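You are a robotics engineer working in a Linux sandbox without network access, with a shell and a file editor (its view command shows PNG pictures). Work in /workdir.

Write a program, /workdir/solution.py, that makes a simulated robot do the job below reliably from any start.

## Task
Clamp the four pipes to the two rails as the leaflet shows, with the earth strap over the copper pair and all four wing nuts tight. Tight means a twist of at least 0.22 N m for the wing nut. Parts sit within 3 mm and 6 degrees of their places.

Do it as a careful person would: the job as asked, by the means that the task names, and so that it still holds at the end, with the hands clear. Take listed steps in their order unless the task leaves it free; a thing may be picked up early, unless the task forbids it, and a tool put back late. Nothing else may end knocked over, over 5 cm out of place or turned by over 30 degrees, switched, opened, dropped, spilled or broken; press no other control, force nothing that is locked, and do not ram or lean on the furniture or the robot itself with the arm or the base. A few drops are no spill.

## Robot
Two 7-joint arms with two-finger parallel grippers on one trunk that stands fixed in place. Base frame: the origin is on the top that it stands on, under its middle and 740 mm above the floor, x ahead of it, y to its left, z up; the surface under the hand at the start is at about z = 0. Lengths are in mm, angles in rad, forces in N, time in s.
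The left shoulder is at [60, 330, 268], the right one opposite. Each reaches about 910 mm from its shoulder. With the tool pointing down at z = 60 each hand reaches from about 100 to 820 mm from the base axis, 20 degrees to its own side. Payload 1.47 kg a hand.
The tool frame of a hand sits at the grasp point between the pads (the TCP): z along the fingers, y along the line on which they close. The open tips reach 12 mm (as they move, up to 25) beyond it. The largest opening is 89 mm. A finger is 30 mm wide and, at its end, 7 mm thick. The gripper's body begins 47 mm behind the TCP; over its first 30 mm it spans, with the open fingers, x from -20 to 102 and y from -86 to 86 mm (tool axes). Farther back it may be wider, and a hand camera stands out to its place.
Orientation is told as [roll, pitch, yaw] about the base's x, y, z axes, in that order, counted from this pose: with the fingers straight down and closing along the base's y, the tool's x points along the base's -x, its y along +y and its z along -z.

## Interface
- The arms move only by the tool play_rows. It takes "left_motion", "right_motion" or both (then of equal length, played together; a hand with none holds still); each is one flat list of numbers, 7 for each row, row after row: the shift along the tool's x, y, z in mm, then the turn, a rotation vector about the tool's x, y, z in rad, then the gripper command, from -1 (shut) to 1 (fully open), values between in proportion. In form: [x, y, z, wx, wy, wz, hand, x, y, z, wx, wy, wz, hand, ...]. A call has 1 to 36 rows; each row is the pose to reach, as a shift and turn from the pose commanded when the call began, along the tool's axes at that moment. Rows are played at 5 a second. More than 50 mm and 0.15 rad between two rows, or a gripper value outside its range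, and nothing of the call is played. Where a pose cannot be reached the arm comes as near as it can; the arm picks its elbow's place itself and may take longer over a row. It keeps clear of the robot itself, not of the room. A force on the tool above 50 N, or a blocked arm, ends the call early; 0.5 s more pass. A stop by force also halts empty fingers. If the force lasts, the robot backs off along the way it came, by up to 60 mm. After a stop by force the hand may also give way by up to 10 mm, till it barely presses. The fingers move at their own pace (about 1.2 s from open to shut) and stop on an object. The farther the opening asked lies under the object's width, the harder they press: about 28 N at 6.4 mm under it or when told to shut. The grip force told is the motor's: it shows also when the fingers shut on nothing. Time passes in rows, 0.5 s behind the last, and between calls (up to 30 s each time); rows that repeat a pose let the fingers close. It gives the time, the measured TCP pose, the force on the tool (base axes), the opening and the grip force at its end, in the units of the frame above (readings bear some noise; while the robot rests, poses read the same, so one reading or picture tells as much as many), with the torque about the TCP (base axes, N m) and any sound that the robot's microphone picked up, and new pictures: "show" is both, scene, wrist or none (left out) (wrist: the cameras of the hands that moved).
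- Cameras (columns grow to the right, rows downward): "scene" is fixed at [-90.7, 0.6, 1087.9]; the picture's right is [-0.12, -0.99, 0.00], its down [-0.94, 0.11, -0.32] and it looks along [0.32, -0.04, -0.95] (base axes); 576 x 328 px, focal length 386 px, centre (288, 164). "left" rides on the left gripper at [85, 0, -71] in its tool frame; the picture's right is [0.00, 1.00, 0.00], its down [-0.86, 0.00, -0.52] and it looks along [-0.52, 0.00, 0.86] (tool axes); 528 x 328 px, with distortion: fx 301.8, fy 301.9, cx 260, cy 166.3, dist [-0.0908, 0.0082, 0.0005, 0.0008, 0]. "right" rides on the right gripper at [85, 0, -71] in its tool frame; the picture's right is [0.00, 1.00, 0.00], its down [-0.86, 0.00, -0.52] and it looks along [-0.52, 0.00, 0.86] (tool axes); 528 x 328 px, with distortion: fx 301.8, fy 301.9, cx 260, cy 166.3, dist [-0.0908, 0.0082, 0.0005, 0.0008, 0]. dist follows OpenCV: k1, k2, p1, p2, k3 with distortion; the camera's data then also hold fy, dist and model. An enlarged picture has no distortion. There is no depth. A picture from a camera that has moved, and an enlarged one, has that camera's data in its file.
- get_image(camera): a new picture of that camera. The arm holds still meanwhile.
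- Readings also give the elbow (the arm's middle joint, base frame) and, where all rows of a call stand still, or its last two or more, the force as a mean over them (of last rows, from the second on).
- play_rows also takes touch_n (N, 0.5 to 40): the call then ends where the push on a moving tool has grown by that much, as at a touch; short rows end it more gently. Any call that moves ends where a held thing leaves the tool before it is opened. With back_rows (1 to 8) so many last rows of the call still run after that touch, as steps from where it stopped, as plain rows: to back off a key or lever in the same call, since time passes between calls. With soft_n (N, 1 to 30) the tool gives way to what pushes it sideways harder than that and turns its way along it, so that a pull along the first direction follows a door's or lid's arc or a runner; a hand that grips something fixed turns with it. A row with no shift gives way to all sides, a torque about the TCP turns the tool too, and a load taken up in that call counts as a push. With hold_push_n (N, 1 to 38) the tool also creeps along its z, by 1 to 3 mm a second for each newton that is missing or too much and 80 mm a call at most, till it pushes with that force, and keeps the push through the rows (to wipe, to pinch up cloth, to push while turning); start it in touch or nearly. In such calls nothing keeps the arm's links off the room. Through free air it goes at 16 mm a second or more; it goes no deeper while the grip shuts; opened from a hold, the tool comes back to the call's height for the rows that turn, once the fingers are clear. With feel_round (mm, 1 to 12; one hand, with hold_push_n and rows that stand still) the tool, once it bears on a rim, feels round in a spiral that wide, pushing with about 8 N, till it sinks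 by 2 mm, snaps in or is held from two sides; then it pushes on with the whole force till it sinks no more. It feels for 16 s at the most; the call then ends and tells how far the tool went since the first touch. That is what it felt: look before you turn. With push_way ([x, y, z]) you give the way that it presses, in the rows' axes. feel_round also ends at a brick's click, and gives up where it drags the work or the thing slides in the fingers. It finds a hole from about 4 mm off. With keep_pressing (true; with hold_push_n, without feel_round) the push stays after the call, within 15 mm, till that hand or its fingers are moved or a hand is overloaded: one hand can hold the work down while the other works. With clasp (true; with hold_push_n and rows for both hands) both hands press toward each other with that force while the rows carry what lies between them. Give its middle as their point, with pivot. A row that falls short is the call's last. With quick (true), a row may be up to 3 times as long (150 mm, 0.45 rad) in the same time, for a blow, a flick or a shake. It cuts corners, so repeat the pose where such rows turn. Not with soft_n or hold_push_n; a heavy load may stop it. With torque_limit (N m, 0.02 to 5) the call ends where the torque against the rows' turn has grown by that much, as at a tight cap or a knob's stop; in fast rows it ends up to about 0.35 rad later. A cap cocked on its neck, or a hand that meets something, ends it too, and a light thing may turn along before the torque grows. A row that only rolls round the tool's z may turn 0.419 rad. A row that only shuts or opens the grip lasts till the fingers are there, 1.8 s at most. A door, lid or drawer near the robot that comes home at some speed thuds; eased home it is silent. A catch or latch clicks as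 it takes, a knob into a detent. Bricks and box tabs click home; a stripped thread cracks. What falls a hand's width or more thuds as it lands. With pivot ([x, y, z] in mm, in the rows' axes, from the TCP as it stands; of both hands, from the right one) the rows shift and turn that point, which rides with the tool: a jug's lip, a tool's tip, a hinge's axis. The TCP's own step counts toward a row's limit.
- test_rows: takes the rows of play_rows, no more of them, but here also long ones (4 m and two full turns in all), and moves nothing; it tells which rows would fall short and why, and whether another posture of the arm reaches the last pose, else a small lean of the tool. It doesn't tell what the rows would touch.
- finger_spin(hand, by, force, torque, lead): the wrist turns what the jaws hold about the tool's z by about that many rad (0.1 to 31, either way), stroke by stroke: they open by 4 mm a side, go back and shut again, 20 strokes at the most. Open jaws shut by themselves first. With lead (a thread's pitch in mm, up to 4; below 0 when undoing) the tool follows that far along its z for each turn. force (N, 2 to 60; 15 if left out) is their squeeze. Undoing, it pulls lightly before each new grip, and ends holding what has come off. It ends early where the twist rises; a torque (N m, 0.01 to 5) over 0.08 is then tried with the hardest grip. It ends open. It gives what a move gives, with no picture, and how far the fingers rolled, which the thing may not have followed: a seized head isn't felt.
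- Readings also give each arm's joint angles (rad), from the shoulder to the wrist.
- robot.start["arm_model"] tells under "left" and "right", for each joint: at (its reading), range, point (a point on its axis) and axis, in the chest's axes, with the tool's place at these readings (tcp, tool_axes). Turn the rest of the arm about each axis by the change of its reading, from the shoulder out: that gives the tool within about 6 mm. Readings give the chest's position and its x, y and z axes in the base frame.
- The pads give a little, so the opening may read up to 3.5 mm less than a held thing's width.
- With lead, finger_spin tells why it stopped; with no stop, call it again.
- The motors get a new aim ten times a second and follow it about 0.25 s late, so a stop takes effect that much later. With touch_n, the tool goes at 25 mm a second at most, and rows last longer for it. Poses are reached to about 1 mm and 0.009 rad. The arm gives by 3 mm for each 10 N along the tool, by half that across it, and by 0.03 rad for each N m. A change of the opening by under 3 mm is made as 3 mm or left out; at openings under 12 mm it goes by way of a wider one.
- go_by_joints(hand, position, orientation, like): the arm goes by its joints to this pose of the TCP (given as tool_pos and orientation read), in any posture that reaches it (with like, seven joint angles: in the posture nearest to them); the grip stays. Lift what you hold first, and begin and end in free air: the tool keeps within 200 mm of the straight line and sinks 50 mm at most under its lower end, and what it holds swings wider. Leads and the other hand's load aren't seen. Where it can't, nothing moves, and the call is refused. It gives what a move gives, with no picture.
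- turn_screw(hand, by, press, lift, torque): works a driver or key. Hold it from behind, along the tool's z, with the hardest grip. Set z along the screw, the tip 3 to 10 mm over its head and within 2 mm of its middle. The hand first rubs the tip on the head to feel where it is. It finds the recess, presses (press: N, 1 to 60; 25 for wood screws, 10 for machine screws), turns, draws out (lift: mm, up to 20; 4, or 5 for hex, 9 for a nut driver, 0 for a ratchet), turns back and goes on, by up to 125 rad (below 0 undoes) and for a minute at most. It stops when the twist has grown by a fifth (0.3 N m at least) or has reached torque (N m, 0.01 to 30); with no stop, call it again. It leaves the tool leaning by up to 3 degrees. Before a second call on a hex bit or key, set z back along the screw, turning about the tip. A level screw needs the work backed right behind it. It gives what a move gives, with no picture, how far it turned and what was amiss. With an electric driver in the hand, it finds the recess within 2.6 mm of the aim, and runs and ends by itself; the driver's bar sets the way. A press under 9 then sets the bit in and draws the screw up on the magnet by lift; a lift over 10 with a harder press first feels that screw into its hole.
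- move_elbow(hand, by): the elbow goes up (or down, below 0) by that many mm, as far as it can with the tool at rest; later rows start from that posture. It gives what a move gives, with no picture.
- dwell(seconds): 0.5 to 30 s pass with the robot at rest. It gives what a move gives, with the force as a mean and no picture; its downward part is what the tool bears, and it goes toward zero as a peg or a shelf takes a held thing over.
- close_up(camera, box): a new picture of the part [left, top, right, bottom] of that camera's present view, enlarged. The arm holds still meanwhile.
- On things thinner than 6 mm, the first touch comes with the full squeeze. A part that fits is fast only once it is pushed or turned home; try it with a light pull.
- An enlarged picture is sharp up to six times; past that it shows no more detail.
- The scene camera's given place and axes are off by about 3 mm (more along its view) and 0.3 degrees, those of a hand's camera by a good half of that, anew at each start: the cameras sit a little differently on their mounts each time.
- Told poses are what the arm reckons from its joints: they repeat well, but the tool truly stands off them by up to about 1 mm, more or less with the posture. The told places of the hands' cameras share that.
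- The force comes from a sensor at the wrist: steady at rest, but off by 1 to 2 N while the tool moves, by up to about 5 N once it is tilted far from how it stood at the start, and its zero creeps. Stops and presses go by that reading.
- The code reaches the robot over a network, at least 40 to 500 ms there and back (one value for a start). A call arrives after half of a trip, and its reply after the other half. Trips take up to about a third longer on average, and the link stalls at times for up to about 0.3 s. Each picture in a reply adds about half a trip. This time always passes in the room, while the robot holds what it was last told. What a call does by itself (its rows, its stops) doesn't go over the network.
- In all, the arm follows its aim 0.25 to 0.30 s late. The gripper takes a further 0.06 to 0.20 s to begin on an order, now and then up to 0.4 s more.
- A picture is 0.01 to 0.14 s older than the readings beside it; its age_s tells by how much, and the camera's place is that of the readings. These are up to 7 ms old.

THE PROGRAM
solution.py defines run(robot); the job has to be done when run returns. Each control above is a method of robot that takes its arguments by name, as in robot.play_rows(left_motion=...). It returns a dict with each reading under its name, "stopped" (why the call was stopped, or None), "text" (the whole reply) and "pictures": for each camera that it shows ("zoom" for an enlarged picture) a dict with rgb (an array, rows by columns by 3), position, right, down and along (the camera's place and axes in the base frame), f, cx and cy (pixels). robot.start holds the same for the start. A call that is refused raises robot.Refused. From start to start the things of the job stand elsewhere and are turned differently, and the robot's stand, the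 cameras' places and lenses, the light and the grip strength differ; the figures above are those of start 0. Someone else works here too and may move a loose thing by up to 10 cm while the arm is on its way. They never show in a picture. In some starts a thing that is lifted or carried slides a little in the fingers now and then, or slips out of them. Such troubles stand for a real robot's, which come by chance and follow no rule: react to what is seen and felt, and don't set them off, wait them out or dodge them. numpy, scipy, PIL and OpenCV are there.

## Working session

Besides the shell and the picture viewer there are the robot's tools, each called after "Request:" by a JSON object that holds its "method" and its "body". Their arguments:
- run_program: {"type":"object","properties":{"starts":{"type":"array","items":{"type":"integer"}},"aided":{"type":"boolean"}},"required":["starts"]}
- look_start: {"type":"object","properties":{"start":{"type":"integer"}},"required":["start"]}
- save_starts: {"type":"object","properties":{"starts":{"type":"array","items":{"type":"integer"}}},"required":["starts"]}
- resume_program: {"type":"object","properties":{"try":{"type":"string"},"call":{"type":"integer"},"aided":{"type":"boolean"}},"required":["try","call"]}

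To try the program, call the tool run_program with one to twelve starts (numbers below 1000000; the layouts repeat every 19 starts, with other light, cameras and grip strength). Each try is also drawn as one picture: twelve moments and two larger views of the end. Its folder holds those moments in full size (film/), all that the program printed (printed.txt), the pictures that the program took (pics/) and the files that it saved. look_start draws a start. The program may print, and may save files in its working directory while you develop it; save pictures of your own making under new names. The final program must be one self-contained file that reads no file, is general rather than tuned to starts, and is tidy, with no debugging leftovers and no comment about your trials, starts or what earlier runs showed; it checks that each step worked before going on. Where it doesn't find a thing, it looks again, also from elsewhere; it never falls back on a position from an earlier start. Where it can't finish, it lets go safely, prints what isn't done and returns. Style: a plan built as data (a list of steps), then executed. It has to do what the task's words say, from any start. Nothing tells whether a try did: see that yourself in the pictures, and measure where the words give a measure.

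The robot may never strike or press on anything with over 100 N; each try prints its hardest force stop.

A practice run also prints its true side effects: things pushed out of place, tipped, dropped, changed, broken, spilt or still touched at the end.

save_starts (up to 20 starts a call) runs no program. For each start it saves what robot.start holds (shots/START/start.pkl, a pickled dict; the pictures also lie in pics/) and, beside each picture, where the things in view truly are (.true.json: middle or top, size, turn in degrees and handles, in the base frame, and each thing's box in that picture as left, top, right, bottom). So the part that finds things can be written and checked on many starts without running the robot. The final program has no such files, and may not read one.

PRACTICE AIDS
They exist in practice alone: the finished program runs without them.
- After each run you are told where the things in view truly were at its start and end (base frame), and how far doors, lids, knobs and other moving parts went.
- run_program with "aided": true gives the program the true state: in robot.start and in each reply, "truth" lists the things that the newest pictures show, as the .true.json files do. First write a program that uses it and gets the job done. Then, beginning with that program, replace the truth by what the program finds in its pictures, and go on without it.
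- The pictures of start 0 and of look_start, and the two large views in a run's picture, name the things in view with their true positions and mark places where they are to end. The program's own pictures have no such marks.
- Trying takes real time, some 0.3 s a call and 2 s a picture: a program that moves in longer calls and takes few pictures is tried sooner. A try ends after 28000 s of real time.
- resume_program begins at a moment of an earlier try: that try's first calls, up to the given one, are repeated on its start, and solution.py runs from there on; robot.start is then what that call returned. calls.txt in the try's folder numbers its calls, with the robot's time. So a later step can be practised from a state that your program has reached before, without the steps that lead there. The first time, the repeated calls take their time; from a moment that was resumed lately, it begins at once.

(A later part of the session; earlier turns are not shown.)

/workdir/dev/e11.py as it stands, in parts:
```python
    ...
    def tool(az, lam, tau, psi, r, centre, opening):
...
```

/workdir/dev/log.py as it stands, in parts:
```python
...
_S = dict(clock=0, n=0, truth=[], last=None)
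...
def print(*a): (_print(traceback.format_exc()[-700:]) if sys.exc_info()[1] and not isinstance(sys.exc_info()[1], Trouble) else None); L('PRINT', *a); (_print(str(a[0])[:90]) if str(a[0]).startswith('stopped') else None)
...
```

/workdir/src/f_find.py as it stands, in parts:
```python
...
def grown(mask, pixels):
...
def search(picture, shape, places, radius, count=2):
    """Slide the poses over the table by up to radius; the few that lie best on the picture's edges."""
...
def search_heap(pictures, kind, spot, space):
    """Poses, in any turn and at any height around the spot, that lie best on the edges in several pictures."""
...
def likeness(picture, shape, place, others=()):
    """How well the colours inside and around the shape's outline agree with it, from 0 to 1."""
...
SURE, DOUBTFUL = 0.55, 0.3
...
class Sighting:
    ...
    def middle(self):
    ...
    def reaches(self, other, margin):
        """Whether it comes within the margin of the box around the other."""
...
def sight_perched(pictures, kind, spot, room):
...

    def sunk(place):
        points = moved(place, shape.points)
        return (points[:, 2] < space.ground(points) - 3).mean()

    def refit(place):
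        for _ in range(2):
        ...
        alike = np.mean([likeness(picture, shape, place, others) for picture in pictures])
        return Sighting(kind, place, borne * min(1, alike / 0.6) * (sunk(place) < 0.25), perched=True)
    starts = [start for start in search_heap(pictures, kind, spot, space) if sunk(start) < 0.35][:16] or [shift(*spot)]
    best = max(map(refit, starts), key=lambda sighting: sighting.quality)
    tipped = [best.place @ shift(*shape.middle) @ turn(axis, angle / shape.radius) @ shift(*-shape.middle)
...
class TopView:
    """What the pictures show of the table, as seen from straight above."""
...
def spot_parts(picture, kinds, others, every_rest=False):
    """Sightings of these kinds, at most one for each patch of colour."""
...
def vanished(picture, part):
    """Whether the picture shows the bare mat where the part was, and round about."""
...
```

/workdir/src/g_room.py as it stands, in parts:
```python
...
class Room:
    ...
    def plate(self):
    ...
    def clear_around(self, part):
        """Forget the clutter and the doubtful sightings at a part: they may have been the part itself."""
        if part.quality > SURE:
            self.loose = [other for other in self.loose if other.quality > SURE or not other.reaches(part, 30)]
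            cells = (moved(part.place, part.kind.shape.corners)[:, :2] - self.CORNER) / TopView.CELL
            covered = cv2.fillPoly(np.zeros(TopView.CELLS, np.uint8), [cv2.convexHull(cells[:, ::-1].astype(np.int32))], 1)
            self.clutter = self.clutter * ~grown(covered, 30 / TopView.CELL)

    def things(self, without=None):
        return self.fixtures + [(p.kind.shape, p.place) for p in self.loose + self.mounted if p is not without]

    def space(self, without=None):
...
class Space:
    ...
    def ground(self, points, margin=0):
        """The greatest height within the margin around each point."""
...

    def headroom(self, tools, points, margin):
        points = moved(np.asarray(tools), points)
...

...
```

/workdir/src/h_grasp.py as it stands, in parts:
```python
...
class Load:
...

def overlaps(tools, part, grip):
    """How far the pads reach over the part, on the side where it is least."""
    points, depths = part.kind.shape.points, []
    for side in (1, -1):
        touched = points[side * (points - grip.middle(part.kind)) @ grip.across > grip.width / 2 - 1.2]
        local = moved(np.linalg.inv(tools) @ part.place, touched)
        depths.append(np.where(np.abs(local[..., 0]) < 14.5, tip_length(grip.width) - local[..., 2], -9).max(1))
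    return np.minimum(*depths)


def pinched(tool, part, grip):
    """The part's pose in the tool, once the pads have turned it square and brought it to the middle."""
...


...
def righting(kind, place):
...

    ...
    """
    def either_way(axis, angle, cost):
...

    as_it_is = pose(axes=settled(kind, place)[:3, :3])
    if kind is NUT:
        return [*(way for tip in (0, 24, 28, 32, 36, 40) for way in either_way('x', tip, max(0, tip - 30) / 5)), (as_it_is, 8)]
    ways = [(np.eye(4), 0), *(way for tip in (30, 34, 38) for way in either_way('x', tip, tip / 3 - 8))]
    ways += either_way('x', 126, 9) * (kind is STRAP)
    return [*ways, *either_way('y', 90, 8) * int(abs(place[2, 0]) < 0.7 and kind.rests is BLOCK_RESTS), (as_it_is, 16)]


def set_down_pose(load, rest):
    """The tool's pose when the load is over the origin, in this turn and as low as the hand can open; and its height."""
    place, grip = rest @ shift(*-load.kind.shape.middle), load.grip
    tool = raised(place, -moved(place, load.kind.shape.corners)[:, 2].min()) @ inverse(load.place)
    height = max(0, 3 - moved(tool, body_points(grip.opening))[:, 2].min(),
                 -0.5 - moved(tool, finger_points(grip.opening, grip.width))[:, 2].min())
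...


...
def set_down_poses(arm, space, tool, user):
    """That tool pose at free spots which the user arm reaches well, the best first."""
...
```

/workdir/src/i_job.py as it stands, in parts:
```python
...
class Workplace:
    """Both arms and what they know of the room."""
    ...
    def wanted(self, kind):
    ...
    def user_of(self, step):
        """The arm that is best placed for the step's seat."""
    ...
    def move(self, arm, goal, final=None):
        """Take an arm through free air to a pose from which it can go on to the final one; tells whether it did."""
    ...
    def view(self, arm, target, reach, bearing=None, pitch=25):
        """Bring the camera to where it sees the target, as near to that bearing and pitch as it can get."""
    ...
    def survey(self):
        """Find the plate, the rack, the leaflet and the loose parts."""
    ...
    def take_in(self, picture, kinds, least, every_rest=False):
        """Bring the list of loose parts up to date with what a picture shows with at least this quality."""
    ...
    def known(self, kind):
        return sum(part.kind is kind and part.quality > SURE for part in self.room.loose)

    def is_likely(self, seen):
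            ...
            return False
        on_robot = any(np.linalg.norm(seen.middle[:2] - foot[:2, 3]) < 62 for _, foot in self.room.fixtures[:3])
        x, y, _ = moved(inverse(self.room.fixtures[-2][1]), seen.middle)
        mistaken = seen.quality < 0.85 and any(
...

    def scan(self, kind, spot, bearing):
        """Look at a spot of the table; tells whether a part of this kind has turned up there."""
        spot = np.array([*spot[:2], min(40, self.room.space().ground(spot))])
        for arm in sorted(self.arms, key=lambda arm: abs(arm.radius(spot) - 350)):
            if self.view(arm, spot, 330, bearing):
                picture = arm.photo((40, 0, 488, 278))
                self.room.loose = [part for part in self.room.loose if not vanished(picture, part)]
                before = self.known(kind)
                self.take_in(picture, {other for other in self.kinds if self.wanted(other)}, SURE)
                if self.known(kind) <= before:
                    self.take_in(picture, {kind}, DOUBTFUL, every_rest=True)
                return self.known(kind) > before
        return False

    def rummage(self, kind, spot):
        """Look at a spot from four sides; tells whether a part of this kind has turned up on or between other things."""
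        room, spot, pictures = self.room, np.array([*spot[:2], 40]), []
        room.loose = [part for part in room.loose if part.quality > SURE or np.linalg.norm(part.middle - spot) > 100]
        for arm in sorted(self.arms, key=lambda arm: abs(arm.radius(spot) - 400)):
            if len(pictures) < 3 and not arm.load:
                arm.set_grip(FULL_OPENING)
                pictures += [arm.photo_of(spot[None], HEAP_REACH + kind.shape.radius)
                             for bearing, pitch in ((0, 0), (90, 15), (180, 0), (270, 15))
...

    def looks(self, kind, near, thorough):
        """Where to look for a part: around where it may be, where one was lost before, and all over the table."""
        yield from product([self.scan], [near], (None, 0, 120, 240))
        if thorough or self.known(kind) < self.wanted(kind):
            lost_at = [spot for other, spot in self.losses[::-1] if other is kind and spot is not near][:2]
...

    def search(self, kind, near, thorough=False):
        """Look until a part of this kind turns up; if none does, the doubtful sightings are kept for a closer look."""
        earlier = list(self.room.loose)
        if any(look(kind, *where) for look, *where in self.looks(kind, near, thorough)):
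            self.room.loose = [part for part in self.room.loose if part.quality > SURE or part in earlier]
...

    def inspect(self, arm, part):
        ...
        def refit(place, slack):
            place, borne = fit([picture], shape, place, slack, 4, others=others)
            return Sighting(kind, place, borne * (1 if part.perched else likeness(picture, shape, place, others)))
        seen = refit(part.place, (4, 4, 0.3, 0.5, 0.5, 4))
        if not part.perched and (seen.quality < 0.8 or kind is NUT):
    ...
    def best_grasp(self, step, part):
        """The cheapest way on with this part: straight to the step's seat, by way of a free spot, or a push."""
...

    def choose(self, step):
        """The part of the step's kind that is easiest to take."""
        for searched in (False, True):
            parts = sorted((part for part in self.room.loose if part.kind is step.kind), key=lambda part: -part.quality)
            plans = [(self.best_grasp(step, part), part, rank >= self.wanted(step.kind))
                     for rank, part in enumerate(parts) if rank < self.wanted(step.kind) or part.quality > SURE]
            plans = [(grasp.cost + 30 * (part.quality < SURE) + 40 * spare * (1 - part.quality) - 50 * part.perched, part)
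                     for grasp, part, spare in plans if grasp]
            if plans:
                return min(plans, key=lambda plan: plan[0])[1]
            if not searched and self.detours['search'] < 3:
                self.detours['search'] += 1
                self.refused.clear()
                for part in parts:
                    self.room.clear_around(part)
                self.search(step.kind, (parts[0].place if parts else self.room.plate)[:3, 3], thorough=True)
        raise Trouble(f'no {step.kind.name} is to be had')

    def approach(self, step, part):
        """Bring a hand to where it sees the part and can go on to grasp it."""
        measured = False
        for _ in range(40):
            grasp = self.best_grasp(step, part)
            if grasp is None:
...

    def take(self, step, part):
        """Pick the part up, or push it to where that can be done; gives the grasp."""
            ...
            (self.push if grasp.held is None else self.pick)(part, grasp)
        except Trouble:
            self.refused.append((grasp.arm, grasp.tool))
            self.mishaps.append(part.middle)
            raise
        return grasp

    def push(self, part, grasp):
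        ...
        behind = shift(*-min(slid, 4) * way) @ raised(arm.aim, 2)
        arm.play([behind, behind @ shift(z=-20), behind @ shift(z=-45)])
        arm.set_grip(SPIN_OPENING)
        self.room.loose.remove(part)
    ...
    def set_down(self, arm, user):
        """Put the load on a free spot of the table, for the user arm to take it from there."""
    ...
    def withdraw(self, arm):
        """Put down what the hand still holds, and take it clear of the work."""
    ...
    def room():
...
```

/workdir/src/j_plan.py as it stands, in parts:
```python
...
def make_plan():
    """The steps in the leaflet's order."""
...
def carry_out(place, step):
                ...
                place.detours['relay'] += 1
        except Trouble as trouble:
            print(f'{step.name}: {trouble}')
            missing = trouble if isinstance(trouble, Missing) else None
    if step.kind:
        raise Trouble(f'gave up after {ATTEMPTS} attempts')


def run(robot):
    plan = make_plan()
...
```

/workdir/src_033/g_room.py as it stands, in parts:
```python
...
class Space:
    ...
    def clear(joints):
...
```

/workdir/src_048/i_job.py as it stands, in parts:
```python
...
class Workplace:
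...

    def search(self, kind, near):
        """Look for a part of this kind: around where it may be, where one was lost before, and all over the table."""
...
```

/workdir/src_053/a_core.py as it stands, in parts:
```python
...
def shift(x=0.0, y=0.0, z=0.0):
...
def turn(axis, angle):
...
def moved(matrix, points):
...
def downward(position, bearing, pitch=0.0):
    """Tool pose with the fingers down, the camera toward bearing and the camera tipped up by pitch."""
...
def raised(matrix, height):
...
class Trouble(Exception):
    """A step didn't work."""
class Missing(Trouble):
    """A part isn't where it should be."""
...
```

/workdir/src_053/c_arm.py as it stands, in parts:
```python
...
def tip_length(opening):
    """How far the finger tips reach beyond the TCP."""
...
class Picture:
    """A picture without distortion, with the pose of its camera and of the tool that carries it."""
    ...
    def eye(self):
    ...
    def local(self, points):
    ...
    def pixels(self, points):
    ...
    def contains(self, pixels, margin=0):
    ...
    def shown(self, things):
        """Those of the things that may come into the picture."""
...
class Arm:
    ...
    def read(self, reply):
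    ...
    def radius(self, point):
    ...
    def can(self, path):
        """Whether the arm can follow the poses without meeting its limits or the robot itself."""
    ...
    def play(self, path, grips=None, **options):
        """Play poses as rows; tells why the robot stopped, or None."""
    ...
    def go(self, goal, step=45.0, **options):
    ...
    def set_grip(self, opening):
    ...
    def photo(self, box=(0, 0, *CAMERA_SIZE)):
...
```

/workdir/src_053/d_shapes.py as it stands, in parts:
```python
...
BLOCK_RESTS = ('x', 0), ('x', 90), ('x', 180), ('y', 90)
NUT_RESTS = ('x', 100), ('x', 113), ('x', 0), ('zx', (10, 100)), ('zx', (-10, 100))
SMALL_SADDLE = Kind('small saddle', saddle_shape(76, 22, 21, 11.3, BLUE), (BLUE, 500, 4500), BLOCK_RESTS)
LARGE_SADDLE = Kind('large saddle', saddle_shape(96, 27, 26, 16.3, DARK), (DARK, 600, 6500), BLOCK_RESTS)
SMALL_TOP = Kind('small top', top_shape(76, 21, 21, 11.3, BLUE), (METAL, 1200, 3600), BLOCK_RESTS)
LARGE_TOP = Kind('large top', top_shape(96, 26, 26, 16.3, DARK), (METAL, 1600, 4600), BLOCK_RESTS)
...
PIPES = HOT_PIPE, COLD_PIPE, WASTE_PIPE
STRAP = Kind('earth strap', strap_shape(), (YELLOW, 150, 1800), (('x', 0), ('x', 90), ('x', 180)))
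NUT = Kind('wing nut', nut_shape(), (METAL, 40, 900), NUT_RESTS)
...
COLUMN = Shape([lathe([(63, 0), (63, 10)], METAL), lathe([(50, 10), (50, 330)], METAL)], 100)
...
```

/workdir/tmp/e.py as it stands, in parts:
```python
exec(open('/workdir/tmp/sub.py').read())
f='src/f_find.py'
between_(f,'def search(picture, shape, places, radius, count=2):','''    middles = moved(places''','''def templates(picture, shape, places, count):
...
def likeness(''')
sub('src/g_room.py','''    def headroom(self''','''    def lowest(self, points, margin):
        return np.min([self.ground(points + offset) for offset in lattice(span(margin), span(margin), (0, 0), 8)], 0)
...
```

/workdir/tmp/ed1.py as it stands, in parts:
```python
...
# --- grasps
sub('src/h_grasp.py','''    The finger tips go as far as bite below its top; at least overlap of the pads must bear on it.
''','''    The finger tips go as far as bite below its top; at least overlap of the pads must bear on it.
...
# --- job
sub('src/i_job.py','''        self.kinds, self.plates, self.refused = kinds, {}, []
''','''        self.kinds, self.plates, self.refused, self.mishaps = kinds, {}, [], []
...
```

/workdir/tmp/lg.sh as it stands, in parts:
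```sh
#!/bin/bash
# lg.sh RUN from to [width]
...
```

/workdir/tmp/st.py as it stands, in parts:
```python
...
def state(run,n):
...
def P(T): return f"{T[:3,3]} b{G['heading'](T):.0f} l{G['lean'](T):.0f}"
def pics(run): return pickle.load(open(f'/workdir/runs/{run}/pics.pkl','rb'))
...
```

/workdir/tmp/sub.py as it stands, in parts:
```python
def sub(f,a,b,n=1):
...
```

View /workdir/tmp/a.png

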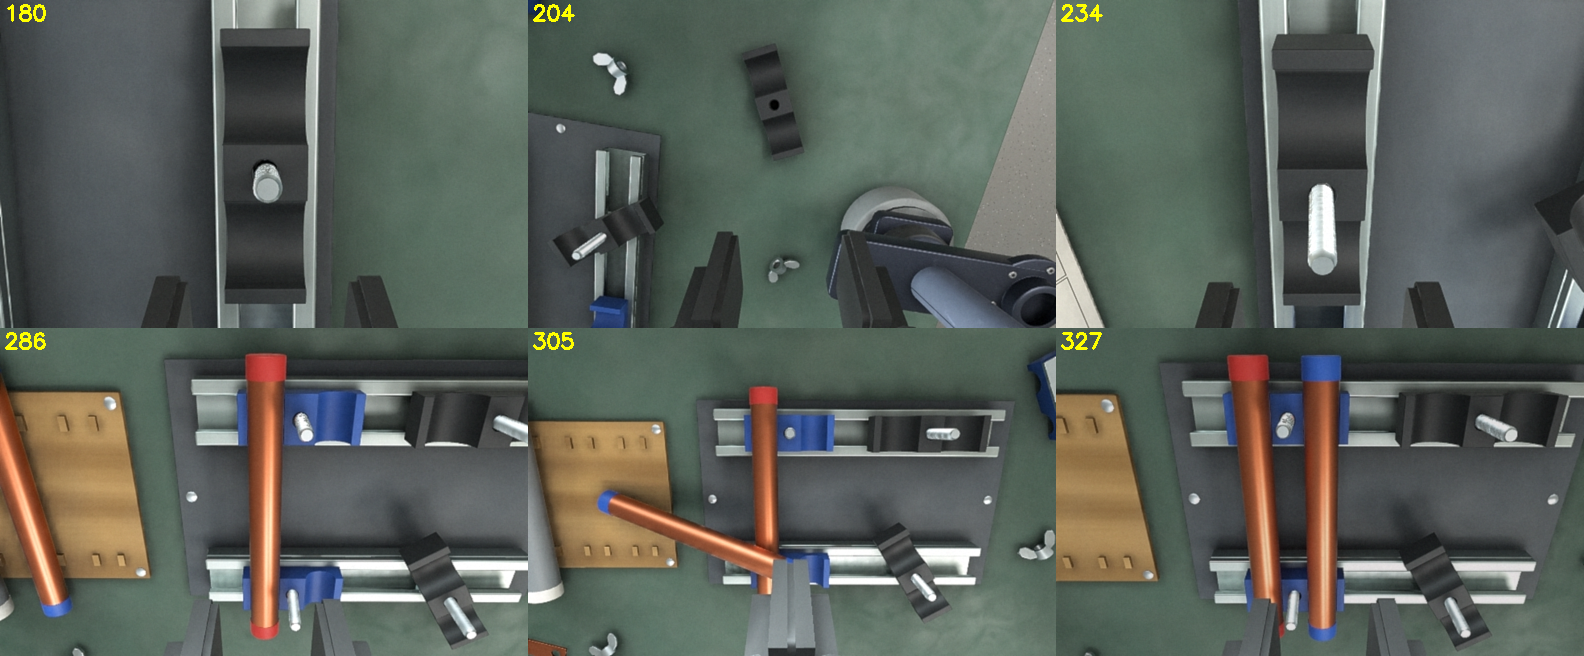

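```bash
cd /workdir; tmp/lg.sh 059_start45 252 304 260; ls runs/059_start45/ runs/059_start45/film | head -80 | tr '\n' ' '; sed -n 181,206p runs/059_start45/calls.txt | cut -c1-250
```

```text
[397|259] r {'touch_n': 3} [ 480.5 -317.3   28.1] F [0.2 0.1 0.3] Tz -0.02 w 38.8 q7 2.74 ['st 15: touch']
[400|261] SET DOWN [ 480.5 -329.8   10.5]
[400|261] PRINT done: room beside the plate
[417|271] inspect hot pipe [341.2 303.5  17.2] moved [ 1.  -1.3  0. ] q0.89 up1.00 
[420|273] PICK hot pipe left w 22 [341.2 303.5  37.2] b-0 l0 cost 1.9 direct
[422|274] l {'touch_n': 4} [340.9 303.4  37. ] F [ 0.1  0.4 -0.7] Tz 0.01 w 30.4 q7 0.089 
[425|276]   load [0. 0. 0. 0. 0. 0.] borne 1.00 w21.7 
[432|281] l {'touch_n': 4} [340.8 173.7  63.9] F [ 0.1  0.5 -1.8] Tz 0.0 w 21.7 q7 0.522 ['st 11: touch']
[432|281]   lowered over 0.1 (from 38.0) [0.1 0.1]
[432|281]   seated 0.1 [ 0.1  0.5 -1.8]
[436|286]   confirm [ 0.2 -0.1  0.  -0.   0.  -0.1] 0.74 
[436|286] PRINT done: hot pipe in the left grooves
[440|290] inspect cold pipe [341.3 353.5  17.1] moved [ 1.  -0.8 -0. ] q0.87 up1.00 
[443|292] PICK cold pipe left w 22 [341.3 353.5  37.1] b0 l0 cost 1.9 direct
[445|293] l {'touch_n': 4} [341.5 353.4  36.9] F [ 0.   0.5 -0.3] Tz 0.0 w 31.5 q7 -0.073 
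[448|295]   load [0. 0. 0. 0. 0. 0.] borne 1.00 w21.7 
[456|303] PRINT DROPPED cold pipe [ 18.6  62.4 151.6]
[456|303] PRINT cold pipe in the right grooves: dropped
[456|303] SEARCH cold pipe [359.7 152.8 151.8] {}
runs/059_start45/: calls.txt film film.png log.txt pics pics.pkl printed.txt solution.py state00_58.bin state01_91.bin state02_124.bin state03_180.bin state04_234.bin state05_261.bin state06_286.bin state07_327.bin v0066_insp.jpg v0072_load.jpg v0078_stud.jpg v0081_stud.jpg v0082_load.jpg v0086_load.jpg v0091_conf.jpg v0097_insp.jpg v0103_load.jpg v0111_stud.jpg v0114_stud.jpg v0115_load.jpg v0119_load.jpg v0124_conf.jpg v0137_insp.jpg v0143_load.jpg v0157_insp.jpg v0163_load.jpg v0169_stud.jpg v0172_stud.jpg v0173_load.jpg v0180_conf.jpg v0190_insp.jpg v0208_insp.jpg v0214_load.jpg v0220_stud.jpg v0223_stud.jpg v0224_load.jpg v0228_load.jpg v0234_conf.jpg v0245_insp.jpg v0251_load.jpg v0271_insp.jpg v0276_load.jpg v0286_conf.jpg v0290_insp.jpg v0295_load.jpg v0309_insp.jpg v0315_load.jpg v0327_conf.jpg v0331_insp.jpg v0336_load.jpg v0376_insp.jpg v0381_load.jpg v0417_insp.jpg v0423_load.jpg v0438_insp.jpg v0443_load.jpg v0485_insp.jpg v0490_load.jpg v0543_perch.jpg v0551_insp.jpg v0557_load.jpg  runs/059_start45/film: 00_0s.png 01_29s.png 02_78s.png 03_109s.png 04_139s.png 05_197s.png 06_249s.png 07_370s.png 181 255.9 s go_by_joints
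182 258.2 s go_by_joints
183 259.8 s play_rows
184 259.9 s test_rows
185 261.0 s go_by_joints
186 264.1 s go_by_joints
187 267.2 s go_by_joints
188 268.6 s go_by_joints
189 270.1 s go_by_joints
190 270.2 s close_up
191 271.5 s test_rows
192 272.8 s play_rows
193 274.9 s play_rows
194 282.8 s play_rows
195 284.2 s play_rows
196 286.3 s play_rows
197 288.0 s go_by_joints
198 289.6 s go_by_joints
199 292.0 s go_by_joints
200 294.4 s go_by_joints
201 295.4 s go_by_joints
202 298.8 s go_by_joints
203 302.3 s go_by_joints
204 302.6 s close_up
205 305.2 s play_rows
206 305.4 s test_rows
```

```bash
cd /workdir; awk -F'[][|]' '$2>=252 && $2<304' runs/059_start45/log.txt | cut -c1-260; cd tmp; python3 - <<'E'
from st import *
ps={p['n']:p for p in pics('059_start45')}
pl,plan=state('059_start45',3)
print(P(pl.arms[0].aim),P(pl.arms[1].aim))
for n in (190,204):
    p=Picture(ps[n]['pic'],50); print(n,ps[n]['side'],P(p.tool),p.tool[:3,2])
E
```

```text
[252|180]   confirm [-0.9 -0.6  0.6 -0.1 -0.1 -0. ] 0.98 
[252|180] PRINT done: large saddle on the near rail
[260|184]    test right hand would fall short: row 1 (row 1: the arm would meet the robot's body; short by 573.0 mm and 1.1 rad; another posture of the arm reaches the last pose)
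[270|190] inspect large saddle [54.5 38.8 14.2] moved [-1.1  0.9  0.8] q0.65 up1.00 
[273|192] PUSH large saddle right [54.5 38.8 14.2] [ 29.6 102.3  30.1] b32 l45 by [  92.9 -148.3    0. ] cost 16.9
[275|193]     play r {'touch_n': 3} [ 30.  102.   30.5] F [0.3 0.  0. ] Tz -0.03 w 0.0 q7 0.513 
[283|194]     play r {'touch_n': 12} [122.9 -46.5  29.7] F [ 0.2 -0.2 -0.1] Tz -0.04 w 0.0 q7 0.248 
[286|196] SEARCH large saddle [119.7 -65.4  14.2] {}
[302|204] found [ 141. -108.] q0.98 u1.0
[275.4  73.8 126.9] b-90 l20 [ 150.  -889.9  370. ] b-81 l0
190 right [ 95.8  62.7 102.7] b32 l30 [-0.4 -0.3 -0.9]
204 left [117.7 -48.8 236.4] b-80 l15 [ 0.  -0.3 -1. ]
```

View /workdir/runs/059_start45/v0190_insp.jpg

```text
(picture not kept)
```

```bash
cd /workdir; F='PRINT|SEARCH|found|perched|inspect|PICK|PUSH|SET|50 N|above|NO WAY'; grep -E "$F" runs/059_start46/log.txt | awk -F'[][|]' '$2>=500 && $2<1400' | cut -c1-150 | head -50; echo;  grep -E "$F" runs/059_start47/log.txt | awk -F'[][|]' '($2>=560 && $2<800) || ($2>1640 && $2<2000)' | cut -c1-170 | head -70
```

```text
[504|323] inspect small top [ 450.2 -300.3   10.4] moved [ 1.5  0.5 -0.1] q0.87 up1.00 
[507|325] PICK small top right w 30.0 [ 450.2 -300.3   36.1] b-29 l0 cost 2.2 direct
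[514|329] PRINT small top on the near rail: the fingers shut on 0 mm instead of 30 mm
[519|332] inspect small top [ 280.7 -536.1   10.4] moved [-0.9 -0.6 -0.1] q0.87 up1.00 
[521|334] PICK small top right w 30.0 [ 280.7 -536.1   36.1] b-43 l0 cost 2.2 direct
[547|356] PRINT done: small top on the near rail
[554|361] PRINT small top on the far rail: the small top isn't where it was seen
[554|361] SEARCH small top [ 450.2 -300.3   10.4] {}
[556|363] found [ 525. -347.] q0.96 u1.0
[560|366] inspect small top [ 525.7 -348.    10.5] moved [ 0.4 -0.5 -0.1] q0.88 up1.00 
[562|368] PICK small top right w 30.0 [ 525.7 -348.    36.2] b-28 l0 cost 2.2 direct
[588|390] PRINT done: small top on the far rail
[594|394] inspect large top [ 326.4 -358.6   12.9] moved [ 0.8  0.2 -0.1] q0.94 up1.00 
[597|396] PICK large top right w 30.0 [ 326.4 -358.6   40.7] b-75 l0 cost 2.1 direct
[614|408] PRINT DROPPED large top [-110.1  -19.2  196.4]
[614|408] PRINT large top on the near rail: dropped
[614|408] SEARCH large top [ 230.5 -128.9  195.8] {}
[616|410] found [ 415. -408.] q0.86 u1.0; [ 215. -194.] q0.87 u1.0
[625|414] inspect large top [ 414.5 -408.8   12.9] moved [-0.1 -0.3 -0. ] q0.94 up1.00 
[627|416] PICK large top right w 30.0 [ 414.5 -408.8   40.7] b-99 l0 cost 2.1 direct
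[652|437] PRINT done: large top on the near rail
[669|445] inspect large top [ 215.7 -195.1   13.4] moved [ 0.9 -0.8  0.4] q0.96 up1.00 
[673|447] PUSH large top left [ 215.7 -195.1   13.4] [ 218.6 -125.8   25.7] b178 l0 by [  -4.4 -104.9    0. ] cost 18.8
[683|451] SEARCH large top [ 212.6 -268.3   13.4] {}
[699|458] found [ 203. -291.] q0.85 u1.0
[717|467] inspect large top [ 203.8 -291.    13. ] moved [1.2 0.5 0. ] q0.88 up1.00 
[719|469] PICK large top left w 30.0 [ 203.9 -284.3   39.6] b-90 l20 cost 5.7 direct
[744|491] PRINT done: large top on the far rail
[765|501] inspect earth strap [124.3 112.3   9.9] moved [ 0.7  1.3 -0.1] q0.80 up1.00 
[768|503] PICK earth strap right w 22 [124.3 112.3  31.9] b136 l0 cost 1.7 direct
[793|525] PRINT done: earth strap over the copper pair
[815|533] inspect wing nut [152.3 -74.5   6.3] moved [-0.1 -0.1 -0.5] q0.92 up-0.45 
[818|535] PICK wing nut left w 39 [145.4 -82.7  27.1] b-130 l10 cost 11.6 relay
[846|552] SET DOWN [480.2  89.7  10.5]
[864|561] inspect wing nut [479.4  98.6  10.6] moved [-0.8  8.9  0. ] q0.70 up1.00 
[868|563] PICK wing nut left w 4 [479.4  98.6  36.3] b-2 l0 cost 2.5 direct
[899|585] PRINT done: wing nut on the near small top
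[1045|633] PRINT done: wing nut on the near small top tight
[1068|641] inspect wing nut [ 86.9 -75.5   6.4] moved [ 0.1  0.6 -0.4] q0.81 up-0.19 
[1073|643] PUSH wing nut right [ 86.9 -75.5   6.4] [  62.1 -102.2   29.6] b47 l15 by [51.1 54.9  0. ] cost 14.4
[1082|647] SEARCH wing nut [123.  -36.8   6.4] {}
[1095|653] found [  43. -230.] q0.81 u-0.2; [  95. -442.] q0.86 u-0.2; [135. -37.] q0.85 u-0.2
[1116|661] inspect wing nut [134.8 -36.1   6.4] moved [-0.5  0.9 -0.4] q0.87 up-0.18 
[1119|663] PICK wing nut right w 39 [133.1 -27.5  24.7] b103 l0 cost 6.9 relay
[1147|678] SET DOWN [ 360.1 -329.    10.5]
[1158|682] inspect wing nut [ 359.6 -337.8   10.5] moved [-0.5 -8.8 -0.1] q0.73 up1.00 
[1161|684] PICK wing nut right w 4 [ 359.6 -337.8   36.3] b-8 l0 cost 2.7 direct
[1192|705] PRINT done: wing nut on the far small top
[1362|770] PRINT done: wing nut on the far small top tight
[1376|777] inspect wing nut [  93.  -441.7    6.6] moved [-2.4 -0.1 -0.1] q0.81 up-0.17 

[564|402] PRINT DROPPED hot pipe [-15.4  42.7 169.2]
[564|402] PRINT hot pipe in the left grooves: dropped
[564|402] SEARCH hot pipe [324.2 233.  168.8] {}
[566|404] found [331. 233.] q0.95 u1.0
[570|408] PRINT hot pipe in the left grooves: the hot pipe isn't where it was seen
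[570|408] SEARCH hot pipe [331.2 232.8  17. ] {}
[572|410] found [307. 220.] q0.68 u1.0
[575|413] PRINT hot pipe in the left grooves: the hot pipe isn't where it was seen
[575|413] SEARCH hot pipe [307.3 219.6  17. ] {}
[585|419] found [313. 230.] q0.80 u1.0
[589|422] PRINT hot pipe in the left grooves: the hot pipe isn't where it was seen
[589|422] SEARCH hot pipe [313.4 229.9  17. ] {}
[614|432] found [341. 242.] q0.58 u1.0
[618|435] PRINT hot pipe in the left grooves: the hot pipe isn't where it was seen
[618|435] SEARCH hot pipe [341.2 242.3  17. ] {}
[666|453] found [311. 224.] q0.86 u1.0
[672|456] inspect hot pipe [295.5 213.9  17. ] moved [-15.2 -10.   -0.1] q0.56 up1.00 
[672|456] PRINT hot pipe in the left grooves: no hand gets at the hot pipe
[672|456] SEARCH hot pipe [295.5 213.9  17. ] {'thorough': True}
[742|485]   perched hot pipe at [-55.   0.] 4 views: [-15.2  39.5  53.6] [ 0. -0.  1.] q0.89
[742|485] found [336. 239.] q0.86 u1.0; [324. 230.] q0.89 u1.0
[762|494] inspect hot pipe [326.6 230.2  53.3] moved [ 2.2  0.5 -0. ] q0.95 up1.00 
[765|496] PICK hot pipe right w 22 [309.2 220.2  73.5] b30 l0 cost 4.7 direct
[780|509] PRINT done: hot pipe in the left grooves
[794|517] inspect cold pipe [340.1 452.9  17.1] moved [ 0.8 -1.1 -0.1] q0.91 up1.00 
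[796|519] PICK cold pipe left w 22 [340.1 452.9  37.1] b0 l0 cost 1.9 direct
[1643|1075] PRINT DROPPED wing nut [-97.3 -71.9 186.8]
[1643|1075] PRINT wing nut on the near large top: dropped
[1643|1075] SEARCH wing nut [242.2 118.4 186.5] {}
[1645|1077] found [422. -96.] q0.97 u-0.2; [285. 380.] q0.57 u-0.2; [-43. 329.] q0.57 u-0.2
[1662|1085] inspect wing nut [421.2 -96.6   6.7] moved [-1.2 -0.3 -0. ] q0.80 up-0.18 
[1665|1087] PICK wing nut right w 39 [414.4 -91.   24.7] b140 l0 cost 8.3 relay
[1681|1100] SET DOWN [400.3 -90.3  10.6]
[1704|1114] inspect wing nut [404.4 -98.   10.5] moved [ 4.1 -7.6 -0. ] q0.62 up1.00 
[1706|1116] PICK wing nut left w 4 [404.4 -98.   36.2] b30 l0 cost 2.5 direct
[1728|1136] PRINT done: wing nut on the near large top
[1867|1180] PRINT done: wing nut on the near large top tight
[1872|1182]   NO WAY left [-110.2  316.1   81.7] b-169 l45 from [275.  134.5 150.7] b-91 l0 [1.134, -0.569, -0.396, 2.756, -0.262, 0.937, -0.63]
[1891|1194] PRINT wing nut on the far large top: the wing nut isn't where it was seen
[1891|1194] SEARCH wing nut [-43.2 328.7   6.8] {}
[1934|1210] found [285. 380.] q0.57 u-0.2
[1956|1222] PRINT wing nut on the far large top: the wing nut isn't where it was seen
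[1956|1222] SEARCH wing nut [284.7 380.4   6.8] {}
```

```bash
cd /workdir; F='PRINT|SEARCH|found|perched|inspect|PICK|PUSH|SET|50 N|above|NO WAY'; grep -E "$F" runs/059_start47/log.txt | awk -F'[][|]' '($2>1950)' | grep -v "PRINT" | cut -c1-170 | head -40; cd tmp; python3 - <<'E'
from st import *
ps=pics('059_start47'); c=np.array([176,118,11.])
pl,plan=state('059_start47',20); room=pl.room; ims=[]
for v in ps:
    if v['n']<1075: continue
    p=Picture(v['pic'],v['opening'],v['mount'])
    if p.contains(p.pixels(c),10) and p.local(c)[2]>0:
        settled=p.shown(room.fixtures+[(q.kind.shape,q.place) for q in room.mounted])
        F=[s for s in spot_parts(p,{NUT},settled,True) if np.linalg.norm(s.middle-c)<25]
        print(v['n'],p.pixels(c).round(),[(s.middle.round().tolist(),round(s.quality,2),s.place[2,2].round(1)) for s in F])
        u,w=p.pixels(c); ims.append(cv2.resize(cv2.getRectSubPix(p.rgb,(100,100),(float(u),float(w))),None,fx=2,fy=2))
        if len(ims)==12: break
ims+=[ims[0]*0]*(-len(ims)%6)
cv2.imwrite('a.png',np.vstack([np.hstack(ims[i:i+6]) for i in range(0,len(ims),6)])[...,::-1])
E
```

```text
[1956|1222] SEARCH wing nut [284.7 380.4   6.8] {}
[2063|1263]   perched wing nut at [ -55. -115.] 4 views: [-63.8 -57.1  94.1] [-0.4  0.   0.9] q0.44
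[2082|1272]   perched wing nut at [-55. 115.] 4 views: [-66.7  63.4  85.4] [ 0.1 -0.   1. ] q0.46
[2104|1283]   perched wing nut at [-55.   0.] 4 views: [-64.5  60.4  84.3] [-0.5  0.1  0.8] q0.45
[2125|1294]   perched wing nut at [ 55. 115.] 4 views: [ 75.5 118.4  20.3] [-0.9  0.1 -0.5] q0.40
[2138|1299] found [-46. 330.] q0.73 u-0.2
[2168|1319] SEARCH wing nut [-45.8 330.    6.8] {}
[2227|1344] found [267. 382.] q0.55 u-0.2
[2249|1358] SEARCH wing nut [266.7 382.5   6.7] {}
[2264|1368] found [238. 195.] q0.61 u1.0; [169. 108.] q0.56 u-0.2
[2272|1372] SEARCH wing nut [168.6 107.6   6.7] {}
[2286|1379] found [238. 195.] q0.61 u1.0; [175. 117.] q0.57 u1.0
[2292|1383] SEARCH wing nut [175.3 117.3  10.5] {}
[2328|1397] found [238. 195.] q0.61 u1.0
[2328|1397] SEARCH wing nut [237.8 195.5  -0. ] {'thorough': True}
[2391|1418] found [238. 195.] q0.61 u1.0; [175. 117.] q0.58 u1.0
[2399|1421] SEARCH wing nut [174.8 117.5  10.5] {}
[2435|1435] found [238. 195.] q0.61 u1.0
[2435|1435] SEARCH wing nut [237.8 195.5  -0. ] {'thorough': True}
[2493|1453] found [238. 195.] q0.61 u1.0; [174. 119.] q0.57 u1.0
[2508|1460] SEARCH wing nut [174.5 119.1  10.5] {}
[2543|1474] found [238. 195.] q0.61 u1.0
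[2543|1474] SEARCH wing nut [237.8 195.5  -0. ] {'thorough': True}
[2574|1484] found [238. 195.] q0.61 u1.0; [177. 118.] q0.56 u1.0
[2590|1491] SEARCH wing nut [177.1 118.3  10.5] {}
[2624|1505] found [238. 195.] q0.61 u1.0
1077 [238. 203.] [([171.0, 118.0, 11.0], np.float64(0.58), np.float64(1.0))]
1141 [ 18. 198.] [([167.0, 113.0, 11.0], np.float64(0.2), np.float64(1.0))]
1196 [181. 294.] []
1206 [310. 299.] []
1231 [482. 240.] [([176.0, 114.0, 7.0], np.float64(0.36), np.float64(-0.2))]
1245 [180. 294.] []
1250 [207. 185.] [([174.0, 117.0, 11.0], np.float64(0.54), np.float64(1.0))]
1252 [258.  94.] [([171.0, 119.0, 11.0], np.float64(0.48), np.float64(1.0))]
1254 [309. 169.] [([173.0, 117.0, 7.0], np.float64(0.42), np.float64(-0.2))]
1257 [200. 299.] [([182.0, 123.0, 7.0], np.float64(0.3), np.float64(-0.2))]
1259 [ 62. 120.] [([175.0, 120.0, 11.0], np.float64(0.28), np.float64(1.0))]
1263 [455. 201.] [([175.0, 121.0, 11.0], np.float64(0.33), np.float64(1.0))]
```

View /workdir/tmp/a.png

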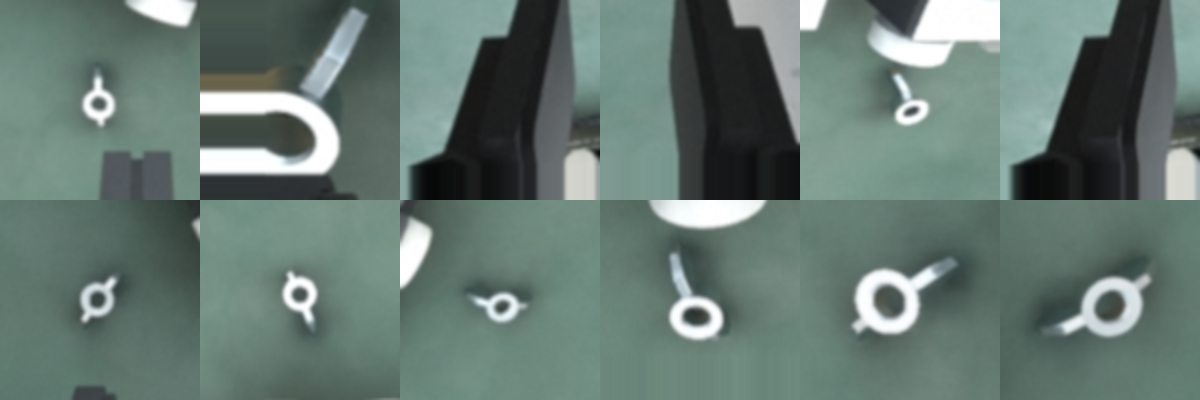

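```bash
cd /workdir; cat > tmp/ed.py <<'E'
exec(open('/workdir/tmp/sub.py').read())
sub('src/d_shapes.py',"NUT_RESTS = ('x', 100), ('x', 113), ('x', 0), ","NUT_RESTS = ('x', 100), ('x', 113), ('x', 0), ('x', 180), ")
f='src/g_room.py'
sub(f,'''    def headroom(self, tools, points, margin):''','''    def sunk(self, shape, place):
        """The share of a shape that would lie in or under other things."""
        points = moved(place, shape.points)
        return (points[:, 2] < self.ground(points) - 2).mean()

    def headroom(self, tools, points, margin):''')
f='src/f_find.py'
sub(f,'''    def sunk(place):
        points = moved(place, shape.points)
        return (points[:, 2] < space.ground(points) - 3).mean()

''','')
sub(f,"(sunk(place) < 0.25), perched=True)\n    starts = [start for start in search_heap(pictures, kind, spot, space) if sunk(start) < 0.35][:16] or [shift(*spot)]\n    best = max(map(refit, starts), key=lambda sighting: sighting.quality)",
"(space.sunk(shape, place) < 0.25), perched=True)\n    starts = [start for start in search_heap(pictures, kind, spot, space) if space.sunk(shape, start) < 0.4]\n    best = max(map(refit, starts[:16] or [shift(*spot)]), key=lambda sighting: sighting.quality)")
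f='src/h_grasp.py'
between_(f,"    if kind is NUT:\n        return [*(way","def set_down_pose(",'''    if kind is NUT:
        upright = [way for tip in (0, 24, 28, 32, 36, 40) for way in either_way('x', tip, max(0, tip - 30) / 5)]
        return [*upright, *either_way('x', 100, 8), (as_it_is, 12)]
    ways = [(np.eye(4), 0), (as_it_is, 16)]
    if kind is STRAP:
        ways += [way for tip, cost in ((30, 2), (34, 3), (38, 4), (126, 9)) for way in either_way('x', tip, cost)]
    elif kind not in PIPES and abs(place[2, 0]) < 0.7:
        ways += either_way('y', 90, 8)
    return ways


''')
between_(f,"def overlaps(","def pinched(",'''def overlaps(tools, part, grip):
    """How far the pads reach over the part, on the side where it is least; below 0 if they meet a wider piece of it."""
    points = part.kind.shape.points
    outward = (points - grip.middle(part.kind)) @ grip.across
    local = moved(np.linalg.inv(tools) @ part.place, points)
    depths = np.where(np.abs(local[..., 0]) < 14.5, tip_length(grip.width) - local[..., 2], -9)
    blocked = depths[:, np.abs(outward) > grip.width / 2 + 2].max(1, initial=0) > 4
    return np.where(blocked, -9, np.minimum(*(depths[:, side * outward > grip.width / 2 - 1.2].max(1) for side in (1, -1))))


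''')
f='src/i_job.py'
sub(f,'''        arm.play([behind, behind @ shift(z=-20), behind @ shift(z=-45)])
''','''        upward = [behind, raised(behind, 20), raised(behind, 45)]
        arm.play(upward if arm.can(upward) else [behind, behind @ shift(z=-20), behind @ shift(z=-45)])
''')
sub(f,'''        on_robot = any(np.linalg.norm(seen.middle[:2] - foot[:2, 3]) < 62 for _, foot in self.room.fixtures[:3])
''','''        on_robot = any(np.linalg.norm((seen.middle - moved(foot, (-back, 0, 0)))[:2]) < 62
                       for shape, foot in self.room.fixtures[:3] for back in (0, 70 * (shape is COLUMN)))
''')
between_(f,'    def scan(','    def rummage(','''    def scan(self, kind, spot, bearing):
        """Look at a spot of the table; tells whether a part of this kind has turned up there."""
        room = self.room
        spot = np.array([*spot[:2], min(40, room.space().ground(spot))])
        arms = sorted(self.arms, key=lambda arm: abs(arm.radius(spot) - 350))
        arm = next((arm for arm in arms if self.view(arm, spot, 330, bearing)), None)
        if arm is None:
            return False
        picture = arm.photo((40, 0, 488, 278))
        room.loose = [part for part in room.loose if not vanished(picture, part)]
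        earlier = self.known(kind)
        self.take_in(picture, {other for other in self.kinds if self.wanted(other)}, SURE)
        if len(self.known(kind)) <= len(earlier):
            self.take_in(picture, {kind}, DOUBTFUL, every_rest=True)
        for part in self.known(kind):
            if part not in earlier and room.space(without=part).sunk(kind.shape, part.place) > 0.05:
                room.loose.remove(part)
                if not self.rummage(kind, part.middle):
                    room.loose.append(replace(part, quality=SURE))
        return len(self.known(kind)) > len(earlier)

''')
sub(f,"        return sum(part.kind is kind and part.quality > SURE for part in self.room.loose)\n","        return [part for part in self.room.loose if part.kind is kind and part.quality > SURE]\n")
sub(f,"def looks(self, kind, near, thorough):","def looks(self, kind, near):")
sub(f,"if thorough or self.known(kind) < self.wanted(kind):","if len(self.known(kind)) < self.wanted(kind):")
sub(f,"def search(self, kind, near, thorough=False):","def search(self, kind, near):")
sub(f,"self.looks(kind, near, thorough)","self.looks(kind, near)")
sub(f,'''            return Sighting(kind, place, borne * (1 if part.perched else likeness(picture, shape, place, others)))
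''','''            return Sighting(kind, place, borne * min(1, likeness(picture, shape, place, others) * (1 + part.perched)))
''')
between_(f,'    def choose(','    def approach(','''    def choose(self, step):
        """The part of the step's kind that is easiest to take; if none can be taken, what is known is put in doubt."""
        while True:
            parts = sorted((part for part in self.room.loose if part.kind is step.kind), key=lambda part: -part.quality)
            plans = [(self.best_grasp(step, part), part, rank >= self.wanted(step.kind))
                     for rank, part in enumerate(parts) if rank < self.wanted(step.kind) or part.quality > SURE]
            plans = [(grasp.cost + 30 * (part.quality <= SURE) + 40 * spare * (1 - part.quality) - 50 * part.perched, part)
                     for grasp, part, spare in plans if grasp]
            if plans:
                return min(plans, key=lambda plan: plan[0])[1]
            self.detours['doubt'] += 1
            self.refused.clear()
            known = self.known(step.kind)
            if self.detours['doubt'] > 6:
                raise Trouble(f'no {step.kind.name} is to be had')
            if self.detours['doubt'] % 2:
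                for part in known:
                    self.room.clear_around(part)
            else:
                self.room.loose = [part for part in self.room.loose if part not in known]
                self.search(step.kind, known[0].middle if known else self.room.plate[:3, 3])

''')
sub(f,'''        except Trouble:
            self.refused.append((grasp.arm, grasp.tool))
            self.mishaps.append(part.middle)
            raise
''','''        except Trouble as trouble:
            self.refused.append((grasp.arm, grasp.tool))
            self.mishaps.append(part.middle)
            if part.perched and part in self.room.loose:
                self.room.loose.remove(part)
                raise Missing(str(trouble), part.kind, part.middle) from trouble
            raise
''')
f='src/g_room.py'
between_(f,'        if part.quality > SURE:\n            self.loose = [other','    def things(','''        self.loose = [other for other in self.loose if other.quality > SURE or not other.reaches(part, 30)]
        cells = (moved(part.place, part.kind.shape.corners)[:, :2] - self.CORNER) / TopView.CELL
        covered = cv2.fillPoly(np.zeros(TopView.CELLS, np.uint8), [cv2.convexHull(cells[:, ::-1].astype(np.int32))], 1)
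        self.clutter = self.clutter * ~grown(covered, 30 / TopView.CELL)

''')
E
python3 tmp/ed.py
cat > dev/e20.py <<'E'
# parts let fall on the mat in odd turns, then righted
import random
def _run(robot):
    rnd=random.Random(str(robot.start['left_joint angles'])+str(robot.start['pictures']['scene']['position']))
    plan=make_plan(); place=Workplace(robot,[s.kind for s in plan if s.fetch]); place.survey()
    def fetch(step,part=None):
        place.refused,place.detours,missing=[],Counter(),None
        for n in range(12):
            try:
                if missing: m,missing=missing,None; place.search(m.kind,m.near)
                arm=next((a for a in place.arms if a.load),None)
                if not arm:
                    mine=[p for p in place.known(step.kind) if not any(np.linalg.norm(p.middle-o)<12 for o in untouched)]
                    g=place.take(step,mine[0] if mine else place.choose(step)); arm=g.arm
                    if g.direct: return arm,n
                if arm.load: place.set_down(arm,place.user_of(step)); place.detours['relay']+=1
            except Trouble as t:
                print('trouble',t); missing=t if isinstance(t,Missing) else None
        raise Trouble('not righted')
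    for kind,roll in CASES:
        step=next(s for s in plan if s.kind is kind)
        untouched=[]
        arm,_=fetch(step); untouched=[p.middle for p in place.known(kind)]
        tool=downward((0,0,75),0)@turn('x',roll*rnd.choice((1,-1)))
        for t in set_down_poses(arm,place.room.space(),raised(tool,-0),arm):
            if place.move(arm,t): break
        arm.load=None; arm.set_grip(min(88,arm.opening+30)); arm.go(raised(arm.aim,80))
        place.search(kind,t[:3,3]); t0=_S['clock']
        print('DROPPED',kind.name,[(p.middle.round().tolist(),p.place[2,:3].round(1).tolist()) for p in place.known(kind)])
        try: arm,n=fetch(step); print('RIGHTED',kind.name,n,round(_S['clock']-t0)); place.set_down(arm,arm)
        except Trouble as t: print('FAILED',kind.name)
    for arm in place.arms: place.withdraw(arm)
CASES=[(STRAP,70),(SMALL_TOP,70),(LARGE_SADDLE,70),(STRAP,85),(LARGE_TOP,75),(SMALL_SADDLE,75),(STRAP,60)]
E
tmp/mk.sh log e20; cd tmp; python3 sim.py 3 5 2>&1 | tail -30 | cut -c1-200
```

```text
2566 solution.py
== 3 [340. -10.] ['left', 'right']
   room wnut [ 472. -126.] relay r w 39 b-48 l0 c7.6 
   room wnut [198. -78.] relay l w 39 b-144 l0 c7.6 
   room wnut [310. 153.] push l w 0 b-76 l21 c18.8 [-133.  -23.]
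   room wnut [189. 132.] relay r w 39 b-155 l0 c8.1 
== 5 [340.  89.] ['left', 'right']
   room wnut [449.   5.] push l w 0 b-170 l0 c20.7 [  31. -172.]
    wnut [ 32. 174.] relay l w 39 b-143 l0 c12.3 
    wnut [ 84. 412.] relay l w 31.7 b78 l45 c26.9 
```

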